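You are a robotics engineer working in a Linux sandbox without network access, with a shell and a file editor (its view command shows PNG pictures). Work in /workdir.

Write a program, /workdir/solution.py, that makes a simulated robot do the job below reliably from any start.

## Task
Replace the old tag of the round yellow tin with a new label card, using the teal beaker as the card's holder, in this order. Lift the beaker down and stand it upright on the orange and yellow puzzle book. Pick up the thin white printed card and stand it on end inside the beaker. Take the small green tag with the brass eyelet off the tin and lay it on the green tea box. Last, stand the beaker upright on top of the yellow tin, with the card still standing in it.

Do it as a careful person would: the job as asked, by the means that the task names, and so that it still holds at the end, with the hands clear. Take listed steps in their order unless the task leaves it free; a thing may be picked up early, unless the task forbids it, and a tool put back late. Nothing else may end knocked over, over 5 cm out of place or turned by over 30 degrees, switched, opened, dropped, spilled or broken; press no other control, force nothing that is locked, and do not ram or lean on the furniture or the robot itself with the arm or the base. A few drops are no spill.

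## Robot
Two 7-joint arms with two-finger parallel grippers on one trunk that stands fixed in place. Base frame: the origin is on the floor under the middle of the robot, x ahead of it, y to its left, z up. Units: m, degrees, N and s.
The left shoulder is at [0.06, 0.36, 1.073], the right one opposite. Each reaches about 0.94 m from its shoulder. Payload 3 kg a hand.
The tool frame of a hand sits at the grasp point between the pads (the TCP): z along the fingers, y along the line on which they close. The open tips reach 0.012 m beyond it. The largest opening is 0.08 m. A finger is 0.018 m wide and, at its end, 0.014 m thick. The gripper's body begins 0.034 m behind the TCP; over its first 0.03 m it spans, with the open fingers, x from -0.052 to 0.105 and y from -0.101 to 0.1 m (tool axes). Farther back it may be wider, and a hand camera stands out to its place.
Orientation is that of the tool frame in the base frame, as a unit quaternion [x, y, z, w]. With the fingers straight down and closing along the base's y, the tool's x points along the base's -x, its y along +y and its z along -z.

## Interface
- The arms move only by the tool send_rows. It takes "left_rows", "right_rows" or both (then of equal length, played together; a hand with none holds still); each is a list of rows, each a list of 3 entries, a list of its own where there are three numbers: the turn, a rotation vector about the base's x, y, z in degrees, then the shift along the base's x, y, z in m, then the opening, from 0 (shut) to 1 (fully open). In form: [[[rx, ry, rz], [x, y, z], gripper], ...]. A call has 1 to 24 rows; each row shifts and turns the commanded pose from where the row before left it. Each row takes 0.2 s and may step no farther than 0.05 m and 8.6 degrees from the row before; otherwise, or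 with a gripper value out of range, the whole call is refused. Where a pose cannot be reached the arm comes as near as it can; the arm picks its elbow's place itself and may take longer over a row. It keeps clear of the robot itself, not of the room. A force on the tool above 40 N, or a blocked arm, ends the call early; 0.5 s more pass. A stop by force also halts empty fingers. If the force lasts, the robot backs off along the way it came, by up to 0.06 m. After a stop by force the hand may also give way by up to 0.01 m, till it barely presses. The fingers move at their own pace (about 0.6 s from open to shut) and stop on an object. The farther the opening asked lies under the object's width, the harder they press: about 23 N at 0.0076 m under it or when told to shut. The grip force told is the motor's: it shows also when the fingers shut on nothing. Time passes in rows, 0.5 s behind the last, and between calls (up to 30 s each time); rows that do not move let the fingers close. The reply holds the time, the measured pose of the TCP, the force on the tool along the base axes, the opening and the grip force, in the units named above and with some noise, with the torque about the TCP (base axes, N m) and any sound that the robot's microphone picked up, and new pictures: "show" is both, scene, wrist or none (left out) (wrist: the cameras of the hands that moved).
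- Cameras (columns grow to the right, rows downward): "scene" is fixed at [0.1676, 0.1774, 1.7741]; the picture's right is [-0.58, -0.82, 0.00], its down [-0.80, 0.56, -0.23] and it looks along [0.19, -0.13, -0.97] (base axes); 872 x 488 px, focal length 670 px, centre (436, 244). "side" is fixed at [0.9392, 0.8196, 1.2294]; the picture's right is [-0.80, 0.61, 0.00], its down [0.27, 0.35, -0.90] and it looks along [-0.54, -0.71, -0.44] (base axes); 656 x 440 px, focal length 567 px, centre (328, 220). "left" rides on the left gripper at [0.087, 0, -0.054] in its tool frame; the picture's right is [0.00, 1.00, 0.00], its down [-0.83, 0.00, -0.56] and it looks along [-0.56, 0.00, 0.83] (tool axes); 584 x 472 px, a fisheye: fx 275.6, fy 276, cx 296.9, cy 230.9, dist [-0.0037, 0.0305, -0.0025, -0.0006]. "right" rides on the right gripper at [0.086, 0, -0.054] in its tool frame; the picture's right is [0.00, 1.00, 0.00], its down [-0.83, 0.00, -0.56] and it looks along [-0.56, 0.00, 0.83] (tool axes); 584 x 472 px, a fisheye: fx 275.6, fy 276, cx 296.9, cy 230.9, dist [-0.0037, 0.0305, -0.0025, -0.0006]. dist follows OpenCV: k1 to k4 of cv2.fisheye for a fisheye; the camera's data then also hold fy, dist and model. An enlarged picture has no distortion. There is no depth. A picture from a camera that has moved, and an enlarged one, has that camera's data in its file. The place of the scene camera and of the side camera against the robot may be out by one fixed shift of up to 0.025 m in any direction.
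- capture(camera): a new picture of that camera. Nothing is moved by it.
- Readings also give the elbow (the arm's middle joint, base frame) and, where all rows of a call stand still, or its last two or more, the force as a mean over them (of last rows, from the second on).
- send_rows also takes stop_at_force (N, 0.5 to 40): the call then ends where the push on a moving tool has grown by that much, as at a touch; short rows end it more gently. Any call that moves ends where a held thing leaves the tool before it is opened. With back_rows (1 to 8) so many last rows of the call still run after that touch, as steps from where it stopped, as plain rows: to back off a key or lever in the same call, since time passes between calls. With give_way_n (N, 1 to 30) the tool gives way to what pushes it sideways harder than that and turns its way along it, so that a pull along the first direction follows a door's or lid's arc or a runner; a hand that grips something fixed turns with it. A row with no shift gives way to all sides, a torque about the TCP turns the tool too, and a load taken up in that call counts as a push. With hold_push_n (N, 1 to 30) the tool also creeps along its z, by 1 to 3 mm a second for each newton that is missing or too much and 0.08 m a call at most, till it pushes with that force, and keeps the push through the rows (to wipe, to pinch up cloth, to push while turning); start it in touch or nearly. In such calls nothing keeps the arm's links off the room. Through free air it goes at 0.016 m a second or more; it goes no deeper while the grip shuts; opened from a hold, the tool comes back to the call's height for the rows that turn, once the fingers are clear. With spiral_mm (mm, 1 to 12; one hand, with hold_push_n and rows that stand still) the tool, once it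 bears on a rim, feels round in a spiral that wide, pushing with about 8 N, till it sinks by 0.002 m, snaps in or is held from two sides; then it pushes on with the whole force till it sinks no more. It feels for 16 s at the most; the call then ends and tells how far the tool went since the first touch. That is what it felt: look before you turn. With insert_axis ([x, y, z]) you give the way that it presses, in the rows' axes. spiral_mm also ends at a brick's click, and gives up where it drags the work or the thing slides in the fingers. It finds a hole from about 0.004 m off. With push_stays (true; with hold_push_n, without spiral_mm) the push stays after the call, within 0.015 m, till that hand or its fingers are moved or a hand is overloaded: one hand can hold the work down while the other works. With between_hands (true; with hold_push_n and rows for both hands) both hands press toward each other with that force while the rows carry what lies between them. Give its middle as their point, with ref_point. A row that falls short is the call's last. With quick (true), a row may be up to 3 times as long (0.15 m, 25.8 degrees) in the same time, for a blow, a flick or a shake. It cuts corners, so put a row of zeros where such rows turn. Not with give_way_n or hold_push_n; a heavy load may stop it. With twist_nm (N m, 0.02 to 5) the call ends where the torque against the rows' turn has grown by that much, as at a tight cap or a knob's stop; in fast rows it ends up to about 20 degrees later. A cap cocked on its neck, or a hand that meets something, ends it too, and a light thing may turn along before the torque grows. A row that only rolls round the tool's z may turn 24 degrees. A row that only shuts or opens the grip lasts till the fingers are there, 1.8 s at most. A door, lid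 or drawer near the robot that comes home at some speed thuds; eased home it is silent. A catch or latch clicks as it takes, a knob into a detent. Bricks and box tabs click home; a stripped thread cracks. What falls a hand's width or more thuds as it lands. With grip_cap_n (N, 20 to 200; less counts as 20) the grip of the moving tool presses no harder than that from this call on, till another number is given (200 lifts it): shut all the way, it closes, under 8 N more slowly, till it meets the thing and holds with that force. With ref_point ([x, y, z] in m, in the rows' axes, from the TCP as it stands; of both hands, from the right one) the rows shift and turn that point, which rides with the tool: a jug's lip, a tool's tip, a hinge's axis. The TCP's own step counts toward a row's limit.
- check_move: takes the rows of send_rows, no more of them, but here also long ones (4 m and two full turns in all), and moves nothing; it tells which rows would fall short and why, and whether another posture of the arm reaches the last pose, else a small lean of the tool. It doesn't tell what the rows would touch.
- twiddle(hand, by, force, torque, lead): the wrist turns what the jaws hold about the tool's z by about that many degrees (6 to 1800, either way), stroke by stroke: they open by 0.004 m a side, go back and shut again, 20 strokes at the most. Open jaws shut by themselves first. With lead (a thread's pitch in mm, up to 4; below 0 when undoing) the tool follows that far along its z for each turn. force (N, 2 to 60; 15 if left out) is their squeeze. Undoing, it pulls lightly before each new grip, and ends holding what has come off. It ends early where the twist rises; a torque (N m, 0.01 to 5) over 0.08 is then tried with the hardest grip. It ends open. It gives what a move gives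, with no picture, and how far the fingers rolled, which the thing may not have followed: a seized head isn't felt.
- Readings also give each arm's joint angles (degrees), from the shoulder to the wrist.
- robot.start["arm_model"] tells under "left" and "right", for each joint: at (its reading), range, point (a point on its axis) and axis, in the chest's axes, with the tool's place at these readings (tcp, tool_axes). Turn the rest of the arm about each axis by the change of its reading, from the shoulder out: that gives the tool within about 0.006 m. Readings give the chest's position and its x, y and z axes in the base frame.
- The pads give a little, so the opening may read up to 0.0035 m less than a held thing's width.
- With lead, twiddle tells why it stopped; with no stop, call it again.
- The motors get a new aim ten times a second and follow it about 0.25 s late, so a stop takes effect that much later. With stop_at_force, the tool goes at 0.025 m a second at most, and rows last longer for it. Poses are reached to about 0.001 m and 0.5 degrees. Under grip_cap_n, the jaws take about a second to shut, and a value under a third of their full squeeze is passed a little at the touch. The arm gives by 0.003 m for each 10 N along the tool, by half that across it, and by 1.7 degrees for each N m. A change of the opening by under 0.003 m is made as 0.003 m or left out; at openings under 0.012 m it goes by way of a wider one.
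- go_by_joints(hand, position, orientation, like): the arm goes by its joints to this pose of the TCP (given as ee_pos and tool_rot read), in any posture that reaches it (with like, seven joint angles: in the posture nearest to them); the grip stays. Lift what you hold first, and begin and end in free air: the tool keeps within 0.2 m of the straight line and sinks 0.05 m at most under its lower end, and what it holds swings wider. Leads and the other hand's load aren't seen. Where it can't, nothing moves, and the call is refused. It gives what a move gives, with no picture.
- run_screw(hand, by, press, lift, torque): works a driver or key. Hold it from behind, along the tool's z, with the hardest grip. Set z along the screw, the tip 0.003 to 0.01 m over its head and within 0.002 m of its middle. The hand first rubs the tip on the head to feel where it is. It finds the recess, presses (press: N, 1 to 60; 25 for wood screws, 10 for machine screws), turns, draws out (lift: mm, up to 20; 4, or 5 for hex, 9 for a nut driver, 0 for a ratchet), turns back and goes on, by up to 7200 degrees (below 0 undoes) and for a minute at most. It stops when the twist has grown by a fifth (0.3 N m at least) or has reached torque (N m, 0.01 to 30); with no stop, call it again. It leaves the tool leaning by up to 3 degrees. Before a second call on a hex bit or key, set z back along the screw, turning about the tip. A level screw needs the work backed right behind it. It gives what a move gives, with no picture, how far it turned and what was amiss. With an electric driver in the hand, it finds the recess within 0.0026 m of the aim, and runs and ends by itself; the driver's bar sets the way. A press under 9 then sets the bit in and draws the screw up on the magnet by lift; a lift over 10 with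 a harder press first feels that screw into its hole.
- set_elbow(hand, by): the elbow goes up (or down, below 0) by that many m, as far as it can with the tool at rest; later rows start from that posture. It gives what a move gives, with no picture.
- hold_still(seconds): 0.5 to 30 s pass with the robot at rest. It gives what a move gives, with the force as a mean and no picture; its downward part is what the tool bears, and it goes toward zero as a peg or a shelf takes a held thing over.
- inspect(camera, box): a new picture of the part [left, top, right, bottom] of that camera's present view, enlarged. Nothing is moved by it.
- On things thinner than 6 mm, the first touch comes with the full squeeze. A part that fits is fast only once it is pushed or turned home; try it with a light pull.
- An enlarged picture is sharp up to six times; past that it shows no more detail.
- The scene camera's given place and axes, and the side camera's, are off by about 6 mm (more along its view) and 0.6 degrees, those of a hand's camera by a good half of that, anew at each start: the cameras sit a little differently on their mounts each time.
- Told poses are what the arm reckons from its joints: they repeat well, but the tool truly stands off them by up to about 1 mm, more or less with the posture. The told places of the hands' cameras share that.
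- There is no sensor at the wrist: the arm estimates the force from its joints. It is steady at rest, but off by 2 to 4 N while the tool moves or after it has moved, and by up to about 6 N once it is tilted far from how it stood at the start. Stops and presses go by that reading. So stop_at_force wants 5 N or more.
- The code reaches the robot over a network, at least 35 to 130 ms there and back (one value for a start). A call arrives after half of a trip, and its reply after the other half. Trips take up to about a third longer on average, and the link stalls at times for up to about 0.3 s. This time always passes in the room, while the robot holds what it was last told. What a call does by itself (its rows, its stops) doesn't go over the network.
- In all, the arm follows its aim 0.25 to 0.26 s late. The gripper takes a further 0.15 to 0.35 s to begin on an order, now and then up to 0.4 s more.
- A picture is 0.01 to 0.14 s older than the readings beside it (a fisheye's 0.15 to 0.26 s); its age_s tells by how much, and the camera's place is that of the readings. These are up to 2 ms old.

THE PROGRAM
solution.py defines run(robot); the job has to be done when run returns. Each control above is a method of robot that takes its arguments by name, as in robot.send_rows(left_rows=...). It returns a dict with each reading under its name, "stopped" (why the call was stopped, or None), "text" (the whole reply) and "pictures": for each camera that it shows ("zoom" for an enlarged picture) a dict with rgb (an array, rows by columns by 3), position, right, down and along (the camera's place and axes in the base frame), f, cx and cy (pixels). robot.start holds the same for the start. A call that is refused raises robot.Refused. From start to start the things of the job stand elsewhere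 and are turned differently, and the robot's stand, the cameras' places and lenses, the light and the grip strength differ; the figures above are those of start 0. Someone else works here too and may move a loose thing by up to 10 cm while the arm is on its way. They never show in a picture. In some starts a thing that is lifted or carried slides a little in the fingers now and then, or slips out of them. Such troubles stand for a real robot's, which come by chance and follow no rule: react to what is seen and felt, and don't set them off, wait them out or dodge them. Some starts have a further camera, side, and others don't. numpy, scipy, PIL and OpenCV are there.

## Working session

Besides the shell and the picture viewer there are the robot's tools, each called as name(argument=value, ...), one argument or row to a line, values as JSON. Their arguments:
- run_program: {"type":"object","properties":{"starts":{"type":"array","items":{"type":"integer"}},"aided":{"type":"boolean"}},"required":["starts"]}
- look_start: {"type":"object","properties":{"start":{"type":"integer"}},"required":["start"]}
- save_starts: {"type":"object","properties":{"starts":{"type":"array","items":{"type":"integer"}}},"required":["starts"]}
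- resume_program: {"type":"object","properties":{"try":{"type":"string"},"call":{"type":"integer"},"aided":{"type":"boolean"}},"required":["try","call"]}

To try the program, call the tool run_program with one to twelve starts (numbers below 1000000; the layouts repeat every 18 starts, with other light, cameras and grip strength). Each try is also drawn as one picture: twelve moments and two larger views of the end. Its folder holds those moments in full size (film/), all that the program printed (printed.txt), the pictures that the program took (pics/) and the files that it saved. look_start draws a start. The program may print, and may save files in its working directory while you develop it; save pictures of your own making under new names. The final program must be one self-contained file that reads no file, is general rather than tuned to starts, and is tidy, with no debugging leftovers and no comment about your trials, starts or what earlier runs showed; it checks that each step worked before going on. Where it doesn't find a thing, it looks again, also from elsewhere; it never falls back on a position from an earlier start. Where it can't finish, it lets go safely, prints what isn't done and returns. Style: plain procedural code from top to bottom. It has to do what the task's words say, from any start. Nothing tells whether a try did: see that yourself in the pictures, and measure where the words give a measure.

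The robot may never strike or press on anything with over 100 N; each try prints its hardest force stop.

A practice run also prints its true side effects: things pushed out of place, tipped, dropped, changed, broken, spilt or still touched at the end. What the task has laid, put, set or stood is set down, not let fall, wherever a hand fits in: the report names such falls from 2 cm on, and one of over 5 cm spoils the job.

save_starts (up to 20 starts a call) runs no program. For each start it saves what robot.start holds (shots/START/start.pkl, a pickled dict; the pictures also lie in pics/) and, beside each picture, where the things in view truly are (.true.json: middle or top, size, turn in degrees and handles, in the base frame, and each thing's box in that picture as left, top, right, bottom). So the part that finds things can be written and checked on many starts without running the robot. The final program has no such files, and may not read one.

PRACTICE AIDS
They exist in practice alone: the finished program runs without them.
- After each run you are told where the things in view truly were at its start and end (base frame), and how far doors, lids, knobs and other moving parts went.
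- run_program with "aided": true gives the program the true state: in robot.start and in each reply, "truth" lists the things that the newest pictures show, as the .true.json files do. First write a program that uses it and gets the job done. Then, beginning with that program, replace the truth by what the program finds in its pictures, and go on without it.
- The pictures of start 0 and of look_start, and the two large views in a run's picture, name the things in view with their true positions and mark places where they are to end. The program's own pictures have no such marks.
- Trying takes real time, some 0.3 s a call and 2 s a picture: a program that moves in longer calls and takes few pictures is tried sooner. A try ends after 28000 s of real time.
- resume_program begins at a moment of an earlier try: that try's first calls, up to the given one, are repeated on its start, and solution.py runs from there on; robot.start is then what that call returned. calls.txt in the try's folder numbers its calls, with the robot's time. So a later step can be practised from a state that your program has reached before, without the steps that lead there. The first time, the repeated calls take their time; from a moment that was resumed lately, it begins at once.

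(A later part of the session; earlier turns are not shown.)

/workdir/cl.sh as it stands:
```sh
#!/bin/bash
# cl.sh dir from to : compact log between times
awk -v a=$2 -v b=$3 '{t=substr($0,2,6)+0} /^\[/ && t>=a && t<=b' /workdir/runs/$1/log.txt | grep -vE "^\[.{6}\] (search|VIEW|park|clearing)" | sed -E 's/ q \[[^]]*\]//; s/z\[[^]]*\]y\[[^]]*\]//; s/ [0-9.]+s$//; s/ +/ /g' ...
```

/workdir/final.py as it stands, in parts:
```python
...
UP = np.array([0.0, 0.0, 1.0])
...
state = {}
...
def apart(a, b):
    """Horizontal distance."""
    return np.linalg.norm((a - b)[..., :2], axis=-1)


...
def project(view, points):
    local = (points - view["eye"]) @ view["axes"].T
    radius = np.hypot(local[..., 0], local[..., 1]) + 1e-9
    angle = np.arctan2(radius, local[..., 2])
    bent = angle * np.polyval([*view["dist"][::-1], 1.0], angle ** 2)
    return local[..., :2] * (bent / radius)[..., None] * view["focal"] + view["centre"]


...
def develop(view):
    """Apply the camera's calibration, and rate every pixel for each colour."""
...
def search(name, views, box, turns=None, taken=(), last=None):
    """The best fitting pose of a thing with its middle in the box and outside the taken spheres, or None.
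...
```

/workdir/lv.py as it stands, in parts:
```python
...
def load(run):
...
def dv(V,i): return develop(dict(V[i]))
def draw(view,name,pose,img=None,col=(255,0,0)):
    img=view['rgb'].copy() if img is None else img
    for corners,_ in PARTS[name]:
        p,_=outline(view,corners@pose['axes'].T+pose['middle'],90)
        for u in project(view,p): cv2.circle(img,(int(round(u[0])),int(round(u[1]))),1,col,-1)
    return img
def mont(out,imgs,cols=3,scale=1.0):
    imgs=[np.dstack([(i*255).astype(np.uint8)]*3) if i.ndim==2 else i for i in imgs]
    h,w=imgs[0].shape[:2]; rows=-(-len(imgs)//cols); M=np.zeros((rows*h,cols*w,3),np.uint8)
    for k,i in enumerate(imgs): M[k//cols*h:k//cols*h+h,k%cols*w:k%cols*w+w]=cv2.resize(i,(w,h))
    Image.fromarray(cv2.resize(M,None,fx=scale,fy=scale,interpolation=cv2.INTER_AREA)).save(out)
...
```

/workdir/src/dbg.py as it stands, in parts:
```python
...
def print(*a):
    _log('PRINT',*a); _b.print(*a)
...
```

```bash
cd /workdir; python - <<'E'
import glob,re,numpy as np
E=[]
for f in sorted(glob.glob('runs/0[23]*_start*/log.txt')):
    L=open(f).read().split('\n'); last=None
    for l in L:
        if 'locate beaker' in l and 'TRUE' in l: last=l
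        if 'first_reachable . beaker' in l: pl=l.split('plan')[1][:30]
        if 'take_hold' in l and 'beaker' in l:
            if last:
                e=np.array(re.search(r'TRUE err \[(.*?)\]',last).group(1).split(),float); E.append(e)
                if np.abs(e).max()>2: print(f,pl,e,re.search(r' s (\S+)',last).group(1))
            break
E=np.array(E); print(len(E),E.mean(0),E.std(0))
H=[]
for f in sorted(glob.glob('runs/0[23]*_start*/log.txt')):
    L=open(f).read().split('\n'); held=None
    for i,l in enumerate(L):
        if 'take_hold' in l: held=l.split()[-4] if 0 else ('beaker' if 'beaker' in l else 'o')
        if 'set_down' in l and held=='beaker':
            z=float(re.search(r'set_down \w+ \[(.*?)\]',l).group(1).split()[2])
            m=re.search(r' at \[(.*?)\]',L[i-1])
            if m: H.append(round((float(m.group(1).split()[2])-z)*1000,1))
print(np.percentile(H,[0,2,5,25,50,75,95,100]),len(H))
E
./cl.sh 033_start2 110 300 | head -90
```

```text
runs/022_start6/log.txt  left cost 0.16 (0, 20) 0   28 [-2.2 -0.3  1.5] 0.67
runs/026_start15/log.txt  left cost 0.17 (0, 20) 0   28 [-0.9  0.9  2.4] 0.71
runs/026_start6/log.txt  left cost 0.16 (0, 20) 0   25 [-2.4 -0.5  1.5] 0.67
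runs/027_start6/log.txt  left cost 0.16 (0, 20) 0   32 [-2.8 -0.7  1.7] 0.65
runs/029_start6/log.txt  left cost 0.16 (0, 20) 0   43 [-2.4 -0.6  1.8] 0.67
runs/030_start6/log.txt  left cost 0.16 (0, 20) 0   43 [-2.2 -0.4  1.2] 0.66
runs/033_start2/log.txt  right cost 0.24 (0, 20) 0   0 [-4.7 -5.4  3.3] 0.61
43 [-1.31162791  0.02325581  1.29534884] [0.80064198 1.02817002 0.49271601]
[-10.     -7.504  -1.53   -0.3     0.1     0.5     2.92   22.8  ] 99
[ 114.5] move right [ 0.3721 -0.3227 0.7118] {'step': 0.002, 'feel': 6} -> True at [ 0.3726 -0.3223 0.7145] F [1.7, 1.6, 1.9] o 0.067
[ 114.5] set_down right [ 0.3721 -0.3227 0.7218] -> False 
[ 114.5] PRINT Trouble: the beaker found no footing on the book
[ 115.5] move right [ 0.3726 -0.3223 0.7464] -> False at [ 0.3719 -0.3225 0.7459] F [0.3, 2.1, 1.5] o 0.067
[ 122.0] travel right [0.4745 0.3401 0.8213] -> None at [0.474 0.34 0.8215] F [1.3, -0.3, 0.2] o 0.067
[ 122.8] move right [0.4745 0.3401 0.8203] {'step': 0.012} -> False at [0.475 0.3405 0.8203] F [1.3, -0.1, 1.7] o 0.067
[ 127.5] move right [0.4745 0.3401 0.7813] {'step': 0.002, 'feel': 6} -> False at [0.4757 0.3402 0.7813] F [-0.5, -0.5, 2.9] o 0.067
[ 127.5] set_down right [0.4745 0.3401 0.7913] -> False 
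[ 127.5] STOP call 47 stopped in row 3 (right hand): touch l
[ 128.7] move right [0.4757 0.3402 0.6317] {'step': 0.004, 'feel': 6} -> True at [0.4754 0.3406 0.7809] F [1.5, -0.5, 3.7] o 0.067
[ 129.9] set_grip right 0.08 -> 0.08 
[ 129.9] let_go 0.08 -> None 
[ 130.8] set_grip right 0.08 -> 0.08 
[ 156.8] survey 1 -> None table 0.6317 book [ 0.3716 -0.3254 0.6362] yaw -82.0 lean 0.0 s 0.91 | tin [0.7431 0.1487 0.6567] yaw -0.8 lean 0.0 s 0.67 |
[ 156.8] first_reachable . beaker -> plan left cost 0.22 (0, 20) 0 
[ 172.1] set_grip left 0.08 -> 0.08 
[ 176.7] move left [0.412 0.2768 0.8477] -> False at [0.4123 0.2771 0.8474] F [1.5, 3.4, -0.2] o 0.08
[ 176.7] travel left [0.412 0.2768 0.8477] -> None at [0.4123 0.2771 0.8474] F [1.5, 3.4, -0.2] o 0.08
[ 177.9] locate beaker . None -> True [0.4288 0.2741 0.6567] yaw 0.1 lean 0.0 s 0.68 TRUE err [ 15.8 -3.9 -23.3]
[ 180.7] move left [0.4288 0.2741 0.7347] -> False at [0.4286 0.2739 0.7387] F [0.6, 2.7, 0.0] o 0.08
[ 182.0] locate beaker . None -> False [0.4068 0.2802 0.6798] yaw 1.0 lean 0.0 s 0.57 TRUE err [-6.2 2.2 -0.2]
[ 182.0] check left hand would fall short: row 1, 2, 3 (row 1: joint 4 at its end (1 is at the shoulder); short by 0.011 m and 0.0 degrees; another po
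[ 182.0] check right hand would fall short: row 1, 2, 3 (row 1: the arm would meet the other arm; short by 0.154 m and 11.0 degrees; another posture o
[ 182.0] check left hand would fall short: row 1, 2 (row 1: the arm can't take that pose from this posture; short by 0.016 m and 4.0 degrees; another 
[ 182.0] check left hand would fall short: row 1 (row 1: the arm can't take that pose from this posture; short by 0.017 m and 4.0 degrees; another pos
[ 182.0] check right hand would fall short: row 1, 2, 3, 4 (row 1: the arm would meet the other arm; short by 0.115 m and 11.0 degrees; another postur
[ 182.0] check right hand would fall short: row 1, 2, 3 (row 1: the arm would meet the other arm; short by 0.174 m and 7.0 degrees; another posture of
[ 182.0] check left hand would fall short: row 1, 2, 3 (row 1: joint 4, 6 at its end (1 is at the shoulder); short by 0.021 m and 2.0 degrees; another
[ 182.0] check right hand would fall short: row 1, 2, 3 (row 1: the arm would meet the other arm; short by 0.15 m and 10.0 degrees; another posture of
[ 182.0] first_reachable . beaker -> plan left cost 1.42 (0, 8) 0 
[ 184.8] set_grip left 0.08 -> 0.08 
[ 186.0] move left [0.4287 0.274 0.8148] -> False at [0.4297 0.2739 0.8148] F [0.7, 3.6, -1.3] o 0.08
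[ 187.2] travel left [0.4068 0.2802 0.8628] -> None at [0.4062 0.28 0.8622] F [0.9, 1.7, 1.0] o 0.08
[ 188.4] locate beaker . None -> True [0.4065 0.2805 0.6791] yaw 0.9 lean 0.0 s 0.62 TRUE err [-6.5 2.5 -0.9]
[ 190.0] move left [0.4065 0.2805 0.7571] -> False at [0.4062 0.2808 0.7572] F [0.7, 2.6, 2.1] o 0.08
[ 191.3] locate beaker . None -> True [0.4057 0.28 0.6811] yaw -0.5 lean 0.0 s 0.54 TRUE err [-7.3 2. 1.1]
[ 192.3] move left [0.4057 0.28 0.7591] -> False at [0.4061 0.2802 0.7589] F [0.8, 1.7, 0.4] o 0.08
[ 195.4] move left [0.4057 0.28 0.7141] {'step': 0.004, 'feel': 8} -> False at [0.406 0.2794 0.7148] F [-0.6, 2.6, 2.3] o 0.08
[ 197.2] set_grip left 0 -> 0.0612 
[ 197.2] take_hold left beaker -> None 
[ 198.1] move left [0.4059 0.2795 0.74 ] -> False at [0.4057 0.2797 0.7397] F [-0.4, 2.1, -1.0] o 0.0612
[ 203.7] travel left [ 0.3714 -0.3258 0.7741] -> None at [ 0.3726 -0.3256 0.7743] F [0.4, 0.2, 0.2] o 0.0612
[ 204.9] locate book . -> True [ 0.3731 -0.3256 0.6355] yaw -82.2 lean 0.0 s 0.88 TRUE err [ 0.1 -1.6 1.5]
[ 206.6] move left [ 0.3728 -0.326 0.7523] {'step': 0.012} -> False at [ 0.3723 -0.3258 0.7522] F [0.2, 3.0, 1.8] o 0.0612
[ 206.6] STOP call 91 stopped in row 19 (left hand): touch l
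[ 211.2] move left [ 0.3728 -0.326 0.7133] {'step': 0.002, 'feel': 6} -> True at [ 0.3732 -0.3267 0.723 ] F [-0.9, 1.5, 0.7] o 0.0612
[ 211.2] set_down left [ 0.3728 -0.326 0.7233] -> True 
[ 212.4] set_grip left 0.08 -> 0.08 
[ 212.4] let_go 0.08 -> None 
[ 213.9] move left [ 0.3722 -0.3261 0.863 ] -> False at [ 0.3722 -0.3257 0.8624] F [0.6, 2.7, 0.6] o 0.08
[ 215.1] locate beaker . 0.6890524692426889 -> True [ 0.3709 -0.327 0.6891] yaw -53.0 lean 0.0 s 0.50 TRUE err [-4.1 5. 1.1]
[ 215.1] locate book . 0.635527288234123 -> True [ 0.3732 -0.3253 0.6355] yaw -82.1 lean 0.0 s 0.81 TRUE err [ 0.2 -1.3 1.5]
[ 220.8] FORCED shift ['card'] [-0.072 0.037 0. ]
[ 220.8] FORCED shift ['beaker', 'book'] [ 0.01 -0.087 0. ]
[ 220.8] check right hand would fall short: row 2, 3, 4, 5, 6 (row 2: joint 5 at its end (1 is at the shoulder); short by 0.025 m and 41.0 degrees; an
[ 220.8] check left hand would fall short: row 6 (row 6: the arm is stretched; short by 0.275 m and 74.0 degrees; no clear posture reaches the last po
[ 220.8] first_reachable . card -> plan right cost 4.22 z [0.29 0.96 0. ] y [0. 0. 1.] 
[ 222.8] set_grip right 0.02 -> 0.0203 
[ 230.9] travel right [0.4756 0.1841 0.9112] -> None at [0.4745 0.1844 0.9122] F [0.8, -0.8, 0.6] o 0.0203
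[ 232.1] locate card . -> False [0.5304 0.1238 0.7605] yaw 90.0 lean 0.0 s 0.98 TRUE err [ 0.4 -1.2 0.5]
[ 232.1] first_reachable . card -> plan right cost 2.56 z [-0. 1. -0.] y [0. 0. 1.] 
[ 233.6] set_grip right 0.02 -> 0.0203 
[ 235.0] travel right [0.5513 0.1453 0.9105] -> None at [0.551 0.1451 0.9103] F [2.1, 2.5, 0.9] o 0.0203
[ 236.3] locate card . -> True [0.5301 0.1239 0.7603] yaw 89.9 lean 0.0 s 1.00 TRUE err [ 0.1 -1.1 0.3]
[ 240.2] move right [0.53 0.0474 0.9303] -> False at [0.5305 0.0473 0.9307] F [2.1, -0.7, 2.6] o 0.0203
[ 241.8] move right [0.53 0.0474 0.8003] -> False at [0.5299 0.048 0.8001] F [0.2, 0.0, 3.6] o 0.0203
[ 244.2] move right [0.5299 0.0523 0.7615] -> False at [0.5302 0.0526 0.7616] F [1.8, -0.1, 4.8] o 0.0203
[ 245.7] move right [0.5299 0.0773 0.7615] {'step': 0.008} -> False at [0.5301 0.0767 0.7611] F [1.6, -0.6, 2.7] o 0.0203
[ 246.9] set_grip right 0 -> 0.0005 
[ 247.8] move right [0.5299 0.0773 0.7635] -> False at [0.5292 0.0776 0.7633] F [1.5, -0.3, 1.5] o 0.0005
[ 249.3] move right [0.5299 0.0593 0.7635] {'step': 0.006} -> False at [0.5306 0.0592 0.7642] F [1.4, 0.0, 3.0] o 0.0005
[ 250.1] move right [0.5299 0.0593 0.7615] -> False at [0.5301 0.0586 0.7608] F [0.5, -0.8, 4.5] o 0.0005
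[ 251.2] set_grip right 0.02 -> 0.0195 
[ 252.4] move right [0.5299 0.0773 0.7615] {'step': 0.008} -> False at [0.5299 0.077 0.7617] F [1.7, -1.6, 4.0] o 0.0195
[ 253.5] set_grip right 0 -> 0.0008 
[ 253.5] take_hold right card -> None 
[ 254.7] move right [0.5298 0.0773 0.782 ] {'step': 0.01} -> False at [0.5297 0.0776 0.782 ] F [2.2, -0.5, 2.7] o 0.0008
[ 255.6] move right [0.5297 0.0776 0.8017] -> False at [0.5299 0.0769 0.8018] F [0.2, 0.1, 3.2] o 0.0008
[ 259.4] travel right [0.53 0.1058 0.891 ] -> None at [0.5291 0.1063 0.8907] F [2.3, 2.0, 1.0] o 0.0008
[ 264.3] travel right [ 0.3805 -0.4144 0.8391] -> None at [ 0.3802 -0.4147 0.8389] F [-0.1, 2.3, -0.7] o 0.0008
[ 265.6] locate beaker . 0.6890623803584672 -> False [ 0.3713 -0.3386 0.6891] yaw 1.1 lean 0.0 s 0.47 TRUE err [-3.7 -6.6 1.1]
[ 266.9] travel right [ 0.3713 -0.3386 0.8391] -> None at [ 0.371 -0.3379 0.8396] F [1.2, 1.5, 0.6] o 0.0008
[ 268.2] locate beaker . None -> False [ 0.3881 -0.3258 0.6618] yaw -0.1 lean 0.0 s 0.76 TRUE err [ 13.1 6.2 -26.2]
[ 269.2] travel right [ 0.3881 -0.3258 0.8118] -> None at [ 0.3881 -0.3256 0.8145] F [-0.9, 1.0, 0.8] o 0.0008
[ 270.5] locate beaker . None -> True [ 0.3853 -0.3276 0.6659] yaw -1.2 lean 0.0 s 0.78 TRUE err [ 10.3 4.4 -22.1]
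[ 277.3] travel left [ 0.2712 -0.0829 0.8859] -> None at [ 0.2726 -0.0825 0.8849] F [-0.9, 3.0, 0.3] o 0.08
[ 278.5] card_in_fingers . [ 0.3883 -0.3259 0.8148] -> [-0.0108 0. 0.0308] yaw 0.0 lean 0.4 s 1.14 
[ 280.8] move right [ 0.3753 -0.3322 0.7991] -> False at [ 0.375 -0.332 0.7996] F [4.8, 2.2, 15.8] o 0.0008
[ 280.8] STOP call 134 stopped in row 6 (right hand): touch l
[ 282.7] move right [ 0.3753 -0.3322 0.7161] {'step': 0.005, 'feel': 5} -> True at [ 0.3742 -0.3313 0.7827] F [2.8, 4.8, 18.0] o 0.0008
```

```bash
cd /workdir; cat lv.py; grep -n "VIEW" runs/033_start2/log.txt | sed -n 7,16p
```

```text
import pickle,numpy as np,cv2,sys
from PIL import Image
exec(open('/workdir/src/p0_head.py').read()); exec(open('/workdir/src/p1_see.py').read()); exec(open('/workdir/src/p2_move.py').read())
def load(run):
    V=pickle.load(open(f'/workdir/runs/{run}/views.pkl','rb'))
    for v in V:
        if 'rgb' in v and 'told axes' not in v: v['told axes']=v['axes']
    c=V[[i for i,v in enumerate(V) if 'survey' in v][0]]['survey']; state['cameras']=c['cameras']; state['table']=c['table']
    if isinstance(c['cameras']['left'],tuple):
        import os
        f=f'/workdir/runs/{run}/cal.pkl'
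        if not os.path.exists(f): state['cameras']={}; calibrate([dict(v) for v in V[:6]]); pickle.dump((state['cameras'],state['table']),open(f,'wb'))
        state['cameras'],state['table']=pickle.load(open(f,'rb'))
    return V
def dv(V,i): return develop(dict(V[i]))
def draw(view,name,pose,img=None,col=(255,0,0)):
    img=view['rgb'].copy() if img is None else img
    for corners,_ in PARTS[name]:
        p,_=outline(view,corners@pose['axes'].T+pose['middle'],90)
        for u in project(view,p): cv2.circle(img,(int(round(u[0])),int(round(u[1]))),1,col,-1)
    return img
def mont(out,imgs,cols=3,scale=1.0):
    imgs=[np.dstack([(i*255).astype(np.uint8)]*3) if i.ndim==2 else i for i in imgs]
    h,w=imgs[0].shape[:2]; rows=-(-len(imgs)//cols); M=np.zeros((rows*h,cols*w,3),np.uint8)
    for k,i in enumerate(imgs): M[k//cols*h:k//cols*h+h,k%cols*w:k%cols*w+w]=cv2.resize(i,(w,h))
    Image.fromarray(cv2.resize(M,None,fx=scale,fy=scale,interpolation=cv2.INTER_AREA)).save(out)
def mapimg(h,table=0.63,z=5):
    im=cv2.applyColorMap(np.clip((h-table)/0.24*255,0,255).astype(np.uint8),cv2.COLORMAP_TURBO)[:,:,::-1]
    im=np.ascontiguousarray(im[15:100,35:160][::-1,::-1]); return cv2.resize(im,None,fx=z,fy=z,interpolation=cv2.INTER_NEAREST)
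def mappx(p,z=5): return int((159.5-(p[1]+0.9)*100)*z),int((99.5-p[0]*100)*z)
27:[  64.4] VIEW 7 right
38:[  68.6] VIEW 8 right
44:[  71.2] VIEW 9 right
54:[  85.4] VIEW 10 right
60:[  88.5] VIEW 11 right
71:[  98.1] VIEW 12 right
82:[ 107.8] VIEW 13 right
103:[ 143.5] VIEW 14 left
104:[ 143.5] VIEW 15 right
105:[ 148.6] VIEW 16 left
```

```bash
cd /workdir; cat > t40.py <<'E'
from lv import *
V=load('033_start2')
ims=[]
for i in (8,9,10,11,13):
    v=dv(V,i); im=v['rgb'].copy()
    if i in(8,9):
        draw(v,'beaker',{'axes':np.eye(3),'middle':np.array([0.48,0.345,0.755])},im)
        draw(v,'beaker',{'axes':np.eye(3),'middle':np.array([0.4753,0.3396,0.7583])},im,(0,0,255))
    ims.append(im)
    print(i,v['truth'].get('beaker'))
ims.append(dv(V,9)['colours']['green'])
mont('v/a.png',ims,3,0.9)
E
python t40.py | cut -c1-300
```

```text
8 {'name': 'picnic beaker', 'centre': [0.48, 0.345, 0.755], 'size': [0.07, 0.068, 0.1], 'yaw': -90.0, 'tilt': 0, 'foot_top_z': [0.705, 0.805]}
9 {'name': 'picnic beaker', 'centre': [0.48, 0.345, 0.755], 'size': [0.07, 0.068, 0.1], 'yaw': -90.0, 'tilt': 0, 'foot_top_z': [0.705, 0.805]}
10 {'name': 'picnic beaker', 'centre': [0.446, -0.386, 0.753], 'size': [0.07, 0.068, 0.1], 'yaw': -151.0, 'tilt': 35, 'foot_top_z': [0.686, 0.821]}
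11 {'name': 'picnic beaker', 'centre': [0.401, -0.317, 0.752], 'size': [0.07, 0.068, 0.1], 'yaw': -140.0, 'tilt': 35, 'foot_top_z': [0.685, 0.82]}
13 {'name': 'picnic beaker', 'centre': [0.401, -0.318, 0.752], 'size': [0.07, 0.068, 0.1], 'yaw': -140.0, 'tilt': 35, 'foot_top_z': [0.684, 0.819]}
```

View /workdir/v/a.png

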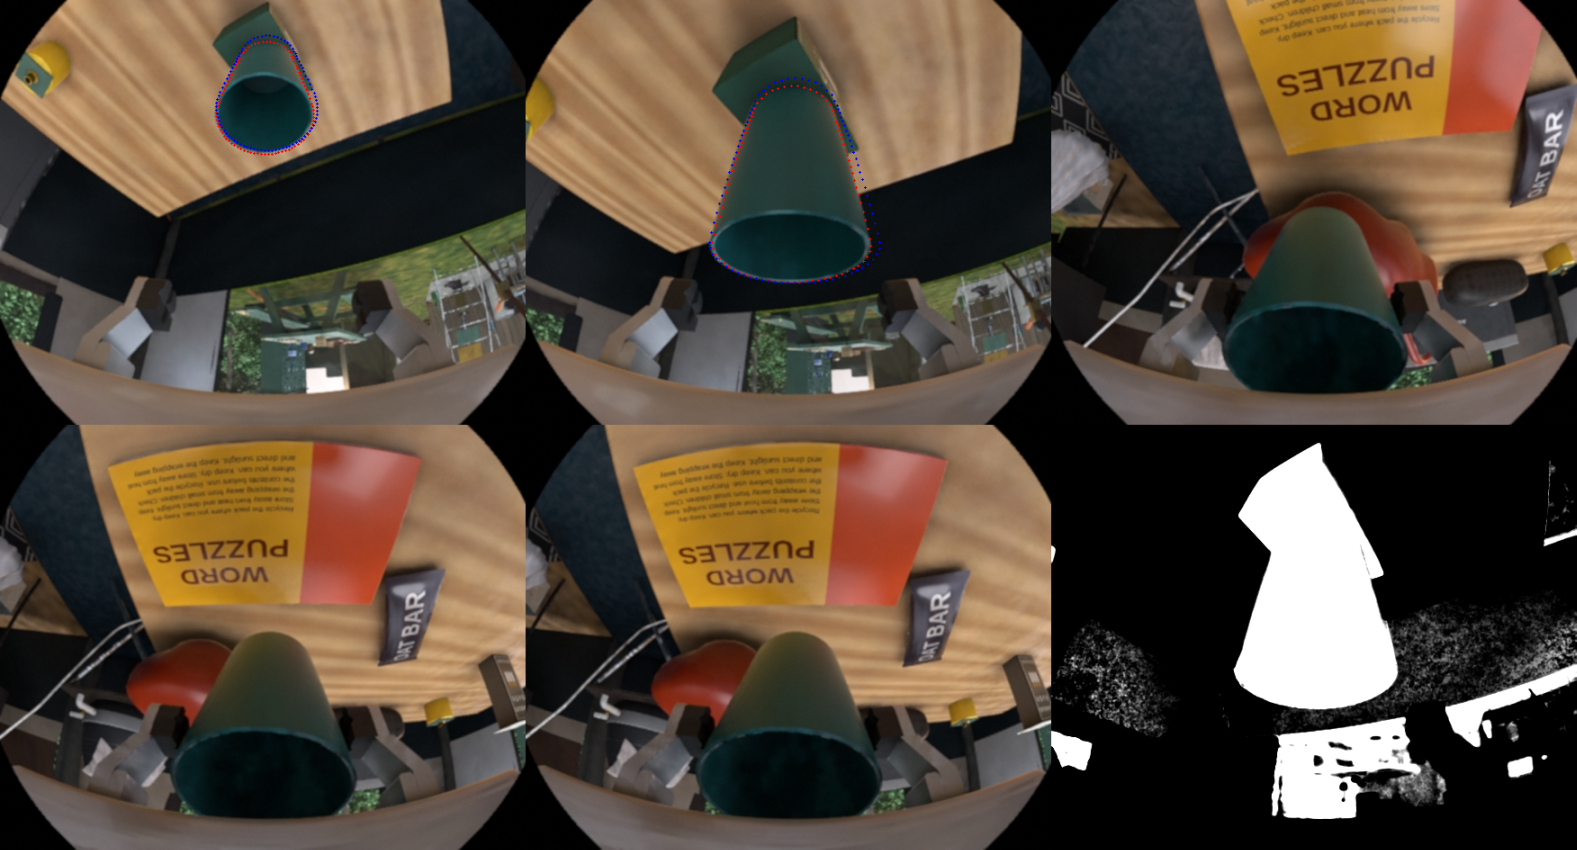

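```bash
cd /workdir; ./cl.sh 033_start0 209 232; echo; ./cl.sh 033_start4 20 68 ; echo; ./cl.sh 033_start4 250 286; echo; ./cl.sh 033_start1 20 58
```

```text
[ 210.0] FORCED shift ['tag', 'tin'] [-0.002 -0.094 0. ]
[ 210.0] FORCED shift ['tea box'] [-0.048 -0.053 0. ]
[ 210.0] first_reachable . tag -> plan left cost 4.07 z [ 0.02 -0.1 -0.99] y [0.97 0.23 0. ] 
[ 211.5] set_grip left 0.032 -> 0.0318 
[ 216.3] travel left [0.7418 0.157 0.8274] -> None at [0.743 0.1581 0.8271] F [-1.4, 1.1, 1.0] o 0.0318
[ 217.4] locate tag . -> False [0.7449 0.2513 0.6844] yaw 90.0 lean 0.0 s 1.00 TRUE err [-0.1 0.3 2.7]
[ 217.4] first_reachable . tag -> plan left cost 0.21 z [ 0. 0. -1.] y [0.16 0.99 0. ] 
[ 218.7] set_grip left 0.032 -> 0.0318 
[ 221.5] travel left [0.7449 0.2513 0.8296] -> None at [0.7447 0.2515 0.8303] F [0.6, 1.9, -0.1] o 0.0318
[ 222.7] locate tag . -> True [0.7437 0.2512 0.6835] yaw 90.2 lean 0.0 s 0.99 TRUE err [-1.3 0.2 1.8]
[ 224.0] move left [0.7437 0.2512 0.7335] -> False at [0.7442 0.2513 0.7331] F [0.4, 1.6, 0.5] o 0.0318
[ 225.2] locate tag . -> True [0.7438 0.2513 0.6824] yaw 90.1 lean 0.0 s 1.00 TRUE err [-1.2 0.3 0.7]
[ 226.3] move left [0.7438 0.2513 0.7116] -> False at [0.744 0.2509 0.7126] F [-0.2, 0.7, 1.5] o 0.0318
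[ 228.4] move left [0.7438 0.2513 0.6976] {'step': 0.002, 'feel': 6} -> False at [0.7435 0.251 0.6968] F [0.6, 1.5, 1.0] o 0.0318
[ 229.6] set_grip left 0 -> 0.0131 
[ 229.6] take_hold left tag -> None 
[ 230.4] move left [0.7435 0.251 0.7018] -> False at [0.7432 0.251 0.7012] F [-1.2, 0.8, 0.8] o 0.0131
[ 230.4] STOP call 106 stopped in row 4 (left hand): the force on the tool passed its limit at 40 N (the readings are from after the 
[ 231.7] PRINT Trouble: stopped in row 4 (left hand): the force on the tool passed its limit at 40 N (the readings are from after the stop); the comma

[ 20.2] survey 0 -> None table 0.6301 book [ 0.3716 -0.3251 0.6346] yaw -82.1 lean 0.0 s 0.92 | tin [0.7433 0.1488 0.6551] yaw -1.0 lean 0.0 s 0.65 | 
[ 20.2] FORCED shift ['beaker', 'tea box'] [0.032 0.062 0. ]
[ 20.2] FORCED shift ['book'] [ 0.031 -0.055 0. ]
[ 20.2] check right hand would fall short: row 1, 2 (row 1: the arm is stretched; short by 0.021 m and 1.0 degrees; another posture of the arm reaches
[ 20.2] check right hand would fall short: row 1, 2 (row 1: the arm is stretched; short by 0.03 m and 2.0 degrees; another posture of the arm reaches 
[ 20.2] check right hand would fall short: row 1, 2 (row 1: the arm is stretched; short by 0.031 m and 1.0 degrees; another posture of the arm reaches
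[ 20.2] check right hand would fall short: row 2 (row 2: joint 3 at its end (1 is at the shoulder); short by 0.029 m and 0.0 degrees; another posture 
[ 20.2] check right hand would fall short: row 1, 2, 3 (row 1: the arm is stretched; short by 0.063 m and 4.0 degrees; another posture of the arm reac
[ 20.2] check right hand would fall short: row 1, 2, 3 (row 1: the arm is stretched; short by 0.055 m and 6.0 degrees; another posture of the arm reac
[ 20.2] check right hand would fall short: row 1, 2, 3 (row 1: the arm is stretched; short by 0.057 m and 1.0 degrees; another posture of the arm reac
[ 20.2] check right hand would fall short: row 1, 2, 3, 4 (row 1: the arm is stretched; short by 0.003 m and 0.0 degrees; another posture of the arm r
[ 20.2] check right hand would fall short: row 1, 2, 3, 4 (row 1: the arm is stretched; short by 0.004 m and 0.0 degrees; another posture of the arm r
[ 20.2] check right hand would fall short: row 1, 2, 3 (row 1: the arm is stretched; short by 0.067 m and 5.0 degrees; another posture of the arm reac
[ 20.2] check right hand would fall short: row 1, 2, 3 (row 1: the arm is stretched; short by 0.068 m and 1.0 degrees; another posture of the arm reac
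[ 20.2] check right hand would fall short: row 1, 2, 3 (row 1: the arm is stretched; short by 0.09 m and 13.0 degrees; another posture of the arm reac
[ 20.2] check right hand would fall short: row 1, 2, 3 (row 1: the arm is stretched; short by 0.092 m and 3.0 degrees; another posture of the arm reac
[ 20.2] check right hand would fall short: row 1, 2 (row 1: the arm is stretched; short by 0.039 m and 4.0 degrees; another posture of the arm reaches
[ 20.2] check right hand would fall short: row 1, 2, 3, 4 (row 1: the arm is stretched; short by 0.042 m and 1.0 degrees; another posture of the arm r
[ 20.2] check right hand would fall short: row 1, 2, 3 (row 1: the arm is stretched; short by 0.077 m and 8.0 degrees; another posture of the arm reac
[ 20.2] check right hand would fall short: row 1, 2, 3 (row 1: the arm is stretched; short by 0.079 m and 0.0 degrees; another posture of the arm reac
[ 20.2] check right hand would fall short: row 1, 2, 3 (row 1: the arm is stretched; short by 0.089 m and 13.0 degrees; another posture of the arm rea
[ 20.2] check right hand would fall short: row 1, 2, 3, 4 (row 1: the arm would meet the other arm; short by 0.106 m and 4.0 degrees; another posture 
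[ 20.2] check right hand would fall short: row 1, 2, 3 (row 1: the arm is stretched; short by 0.092 m and 13.0 degrees; another posture of the arm rea
[ 20.2] check right hand would fall short: row 1, 2, 3 (row 1: the arm is stretched; short by 0.094 m and 2.0 degrees; another posture of the arm reac
[ 20.2] first_reachable . beaker -> plan left cost 4.15 (0, 30) 0 
[ 51.9] set_grip left 0.08 -> 0.0799 
[ 54.8] move left [0.5113 0.4064 0.9372] -> False at [0.5124 0.4066 0.9379] F [-1.1, -1.5, 1.2] o 0.0799
[ 54.8] travel left [0.5113 0.4064 0.9372] -> None at [0.5124 0.4066 0.9379] F [-1.1, -1.5, 1.2] o 0.0799
[ 55.9] locate beaker . None -> False [0.4799 0.346 0.7568] yaw 0.1 lean 0.0 s 0.91 TRUE err [-0.1 1. 1.8]
[ 55.9] check right hand would fall short: row 1, 2, 3 (row 1: the arm would meet the other arm; short by 0.168 m and 10.0 degrees; another posture of
[ 55.9] check right hand would fall short: row 1, 2, 3, 4 (row 1: the arm would meet the other arm; short by 0.113 m and 11.0 degrees; another posture
[ 55.9] check right hand would fall short: row 1, 2, 3 (row 1: the arm would meet the other arm; short by 0.198 m and 7.0 degrees; another posture of 
[ 55.9] check right hand would fall short: row 1, 2, 3 (row 1: the arm would meet the other arm; short by 0.153 m and 9.0 degrees; another posture of 
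[ 55.9] check right hand would fall short: row 1, 2, 3 (row 1: the arm would meet the other arm; short by 0.18 m and 11.0 degrees; another posture of 
[ 55.9] check right hand would fall short: row 1, 2, 3 (row 1: the arm would meet the other arm; short by 0.029 m and 3.0 degrees; another posture of 
[ 55.9] check right hand would fall short: row 1, 2, 3 (row 1: the arm would meet the other arm; short by 0.201 m and 4.0 degrees; another posture of 
[ 55.9] check right hand would fall short: row 1, 2, 3, 4 (row 1: the arm would meet the other arm; short by 0.091 m and 8.0 degrees; another posture 
[ 55.9] check right hand would fall short: row 1, 2, 3 (row 1: the arm would meet the other arm; short by 0.193 m and 8.0 degrees; another posture of 
[ 55.9] check right hand would fall short: row 1, 2, 3 (row 1: the arm would meet the other arm; short by 0.139 m and 13.0 degrees; another posture of
[ 55.9] check right hand would fall short: row 1, 2, 3 (row 1: the arm would meet the other arm; short by 0.199 m and 6.0 degrees; another posture of 
[ 55.9] check right hand would fall short: row 1, 2, 3, 4 (row 1: the arm is stretched; short by 0.021 m and 3.0 degrees; another posture of the arm r
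[ 55.9] check right hand would fall short: row 1, 2, 3, 4 (row 1: the arm would meet the other arm; short by 0.165 m and 6.0 degrees; another posture 
[ 55.9] check right hand would fall short: row 1, 2, 3, 4 (row 1: the arm would meet the other arm; short by 0.008 m and 1.0 degrees; another posture 
[ 55.9] check right hand would fall short: row 1, 2, 3 (row 1: the arm would meet the other arm; short by 0.212 m and 7.0 degrees; another posture of 
[ 55.9] check right hand would fall short: row 1, 2, 3 (row 1: the arm would meet the other arm; short by 0.074 m and 9.0 degrees; another posture of 
[ 55.9] check right hand would fall short: row 1, 2, 3 (row 1: the arm would meet the other arm; short by 0.121 m and 1.0 degrees; another posture of 
[ 55.9] check right hand would fall short: row 1, 2, 3, 4 (row 1: the arm is stretched; short by 0.023 m and 3.0 degrees; another posture of the arm r
[ 55.9] check right hand would fall short: row 1, 2, 3 (row 1: the arm would meet the other arm; short by 0.178 m and 7.0 degrees; another posture of 
[ 55.9] check right hand would fall short: row 1, 2, 3 (row 1: the arm would meet the other arm; short by 0.06 m and 9.0 degrees; another posture of t
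[ 55.9] check right hand would fall short: row 1, 2, 3 (row 1: the arm would meet the other arm; short by 0.156 m and 5.0 degrees; another posture of 
[ 55.9] first_reachable . beaker -> plan left cost 4.15 (0, 30) 0 
[ 57.9] set_grip left 0.08 -> 0.0799 
[ 59.1] travel left [0.4799 0.346 0.9398] -> None at [0.4798 0.3464 0.9395] F [-2.1, -0.3, 2.8] o 0.0799
[ 60.2] locate beaker . None -> True [0.4803 0.3449 0.7556] yaw 1.1 lean 0.0 s 0.77 TRUE err [ 0.3 -0.1 0.6]
[ 61.7] move left [0.4803 0.3449 0.8336] -> False at [0.4801 0.3452 0.8336] F [-0.7, 0.9, 2.3] o 0.0799
[ 62.8] locate beaker . None -> True [0.4794 0.3452 0.7566] yaw 4.7 lean 0.0 s 0.73 TRUE err [-0.6 0.2 1.6]
[ 63.7] move left [0.4794 0.3452 0.8346] -> False at [0.4798 0.3451 0.8348] F [-1.7, 1.4, 2.2] o 0.0799
[ 67.0] PRINT Trouble: the left hand cannot reach [0.479 0.345 0.79 ]
[ 67.7] set_grip left 0.08 -> 0.0799 

[ 252.4] FORCED shift ['beaker', 'book'] [-0.073 -0.049 0. ]
[ 252.4] FORCED shift ['tin'] [ 0.05 -0.082 0. ]
[ 252.4] first_reachable . beaker -> plan left cost 1.01 (-30, 20) 0 
[ 254.7] set_grip left 0.08 -> 0.0799 
[ 262.8] travel left [ 0.2988 -0.3744 0.8761] -> None at [ 0.2994 -0.3737 0.8744] F [-2.1, 2.3, 2.7] o 0.0799
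[ 263.9] locate beaker . 0.6891228227800839 -> False [ 0.3737 -0.3262 0.6891] yaw -0.2 lean 0.0 s 0.89 TRUE err [ 0.7 -1.2 1.1]
[ 263.9] first_reachable . beaker -> plan left cost 0.26 (0, 20) 0 
[ 265.1] set_grip left 0.08 -> 0.0799 
[ 266.8] travel left [ 0.3737 -0.3262 0.8761] -> None at [ 0.3734 -0.326 0.877 ] F [-0.5, 1.7, 1.2] o 0.0799
[ 267.9] locate beaker . None -> True [ 0.3736 -0.3265 0.6882] yaw 0.5 lean 0.0 s 0.70 TRUE err [ 0.6 -1.5 0.2]
[ 269.4] move left [ 0.3736 -0.3265 0.7702] -> False at [ 0.3739 -0.3267 0.7698] F [-0.5, 2.4, 0.6] o 0.0799
[ 270.5] locate beaker . None -> True [ 0.3733 -0.3252 0.6897] yaw 1.1 lean 0.0 s 0.74 TRUE err [ 0.3 -0.2 1.7]
[ 271.4] move left [ 0.3733 -0.3252 0.7717] -> False at [ 0.3728 -0.3254 0.7718] F [0.2, 1.2, 0.5] o 0.0799
[ 274.4] move left [ 0.3733 -0.3252 0.7267] {'step': 0.004, 'feel': 8} -> False at [ 0.373 -0.3252 0.7261] F [0.3, 2.0, -0.2] o 0.0799
[ 276.0] set_grip left 0 -> 0.0684 
[ 276.0] take_hold left beaker -> None 
[ 276.8] move left [ 0.373 -0.3252 0.7507] -> False at [ 0.373 -0.3249 0.7502] F [-0.9, 1.7, -0.8] o 0.0694
[ 283.3] travel left [0.8638 0.1306 0.8167] -> None at [0.8638 0.1306 0.8172] F [-0.9, -0.8, -0.2] o 0.0694
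[ 284.4] PRINT Trouble: the tin is not where it was

[ 20.2] survey 0 -> None table 0.6287 book [ 0.3733 -0.3237 0.6332] yaw -81.9 lean 0.0 s 0.89 | tin [0.7442 0.1521 0.6537] yaw -0.3 lean 0.0 s 0.66 | 
[ 20.2] FORCED shift ['beaker', 'tea box'] [0.08 0.05 0. ]
[ 20.2] FORCED shift ['book'] [ 0.03 -0.067 0. ]
[ 20.2] check right hand would fall short: row 1, 2 (row 1: the arm is stretched; short by 0.041 m and 2.0 degrees; another posture of the arm reaches
[ 20.2] check right hand would fall short: row 1, 2, 3, 4 (row 1: the arm is stretched; short by 0.049 m and 4.0 degrees; another posture of the arm r
[ 20.2] check right hand would fall short: row 1, 2, 3 (row 1: the arm is stretched; short by 0.05 m and 1.0 degrees; another posture of the arm reach
[ 20.2] check right hand would fall short: row 1, 2 (row 1: the arm is stretched; short by 0.011 m and 1.0 degrees; another posture of the arm reaches
[ 20.2] check right hand would fall short: row 1, 2, 3 (row 1: the arm is stretched; short by 0.084 m and 5.0 degrees; another posture of the arm reac
[ 20.2] check right hand would fall short: row 1, 2, 3 (row 1: the arm is stretched; short by 0.073 m and 8.0 degrees; another posture of the arm reac
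[ 20.2] check right hand would fall short: row 1, 2, 3 (row 1: the arm is stretched; short by 0.077 m and 2.0 degrees; another posture of the arm reac
[ 20.2] check right hand would fall short: row 1, 2, 3, 4 (row 1: the arm is stretched; short by 0.022 m and 2.0 degrees; another posture of the arm r
[ 20.2] check right hand would fall short: row 1, 2, 3, 4 (row 1: the arm is stretched; short by 0.024 m and 1.0 degrees; another posture of the arm r
[ 20.2] check right hand would fall short: row 1, 2, 3 (row 1: the arm is stretched; short by 0.087 m and 7.0 degrees; another posture of the arm reac
[ 20.2] check right hand would fall short: row 1, 2, 3 (row 1: the arm is stretched; short by 0.088 m and 2.0 degrees; another posture of the arm reac
[ 20.2] check right hand would fall short: row 1, 2, 3 (row 1: the arm is stretched; short by 0.107 m and 14.0 degrees; another posture of the arm rea
[ 20.2] check right hand would fall short: row 1, 2, 3 (row 1: the arm is stretched; short by 0.111 m and 4.0 degrees; another posture of the arm reac
[ 20.2] check right hand would fall short: row 1, 2, 3, 4 (row 1: the arm is stretched; short by 0.057 m and 6.0 degrees; another posture of the arm r
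[ 20.2] check right hand would fall short: row 1, 2, 3, 4 (row 1: the arm is stretched; short by 0.062 m and 1.0 degrees; another posture of the arm r
[ 20.2] check right hand would fall short: row 1, 2, 3 (row 1: the arm is stretched; short by 0.096 m and 10.0 degrees; another posture of the arm rea
[ 20.2] check right hand would fall short: row 1, 2, 3 (row 1: the arm is stretched; short by 0.099 m and 0.0 degrees; another posture of the arm reac
[ 20.2] check right hand would fall short: row 1, 2, 3 (row 1: the arm is stretched; short by 0.106 m and 14.0 degrees; another posture of the arm rea
[ 20.2] check right hand would fall short: row 1, 2, 3, 4 (row 1: the arm is stretched; short by 0.11 m and 4.0 degrees; another posture of the arm re
[ 20.2] check right hand would fall short: row 1, 2, 3 (row 1: the arm is stretched; short by 0.11 m and 14.0 degrees; another posture of the arm reac
[ 20.2] check right hand would fall short: row 1, 2, 3 (row 1: the arm is stretched; short by 0.113 m and 3.0 degrees; another posture of the arm reac
[ 20.2] first_reachable . beaker -> plan left cost 10.86 (0, 30) 0 
[ 53.2] set_grip left 0.08 -> 0.0802 
[ 56.0] travel left [0.5595 0.3965 0.9365] -> None at [0.5593 0.3969 0.9368] F [1.0, 0.4, 1.7] o 0.0802
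[ 57.1] PRINT Trouble: the beaker is not where it was
```

```bash
cd /workdir; cat > t41.py <<'E'
# collect close views of an upright beaker, with truth
from lv import *
import glob,os
out=[]
for f in sorted(glob.glob('runs/0[123]*_start*/views.pkl')):
    run=f.split('/')[1]
    if run[:3]<'016': continue
    try: V=load(run)
    except Exception as e: continue
    for i,v in enumerate(V):
        if 'rgb' not in v or 'truth' not in v: continue
        t=v['truth'].get('beaker')
        if not t or t.get('tilt',0)>3: continue
        m=np.array(t['centre'])
        if apart(v['tcp'],m)<0.03 and 0.06<v['tcp'][2]-m[2]<0.2 and v['tool'][2,2]<-0.8:
            out.append({'run':run,'i':i,'view':{k:x for k,x in v.items() if k not in('colours','linear')},'cams':state['cameras'],'table':state['table']})
print(len(out)); pickle.dump(out,open('beak.pkl','wb'))
import collections
print(collections.Counter((round(o['view']['truth']['beaker']['centre'][2],2),o['view']['hand'],round(o['view']['tcp'][2]-o['view']['truth']['beaker']['centre'][2],1)) for o in out))
E
python t41.py; ls -la beak.pkl
```

```text
456
Counter({(0.69, 'left', np.float64(0.2)): 162, (0.69, 'right', np.float64(0.2)): 56, (0.69, 'left', np.float64(0.1)): 54, (0.76, 'left', np.float64(0.1)): 49, (0.76, 'left', np.float64(0.2)): 48, (0.73, 'left', np.float64(0.2)): 33, (0.68, 'left', np.float64(0.2)): 11, (0.68, 'left', np.float64(0.1)): 11, (0.76, 'right', np.float64(0.2)): 9, (0.76, 'right', np.float64(0.1)): 9, (0.69, 'right', np.float64(0.1)): 8, (0.68, 'right', np.float64(0.2)): 2, (0.68, 'right', np.float64(0.1)): 2, (0.73, 'left', np.float64(0.1)): 1, (0.75, 'left', np.float64(0.2)): 1})
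-rw-r--r-- 1 agent agent 377827510 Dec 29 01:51 beak.pkl
```

```bash
cd /workdir; cat > t42.py <<'E'
from lv import *
B=pickle.load(open('beak.pkl','rb'))
rng=np.random.default_rng(0); ims=[]
sel=[o for o in B if o['view']['tcp'][2]-o['view']['truth']['beaker']['centre'][2]<0.12]
for k in rng.permutation(len(sel))[:15]:
    o=sel[k]; state['cameras']=o['cams']; v=develop(dict(o['view'])); m=np.array(v['truth']['beaker']['centre'])
    c=project(v,m+0.03*UP).astype(int); x0=np.clip(c[0]-130,0,584-260); y0=np.clip(c[1]-150,0,472-260)
    ims.append(np.clip((v['rgb'][y0:y0+260,x0:x0+260]/255.)**0.7*255,0,255).astype(np.uint8))
mont('v/a.png',ims,5,1.2)
E
python t42.py
```

```text
(no output)
```

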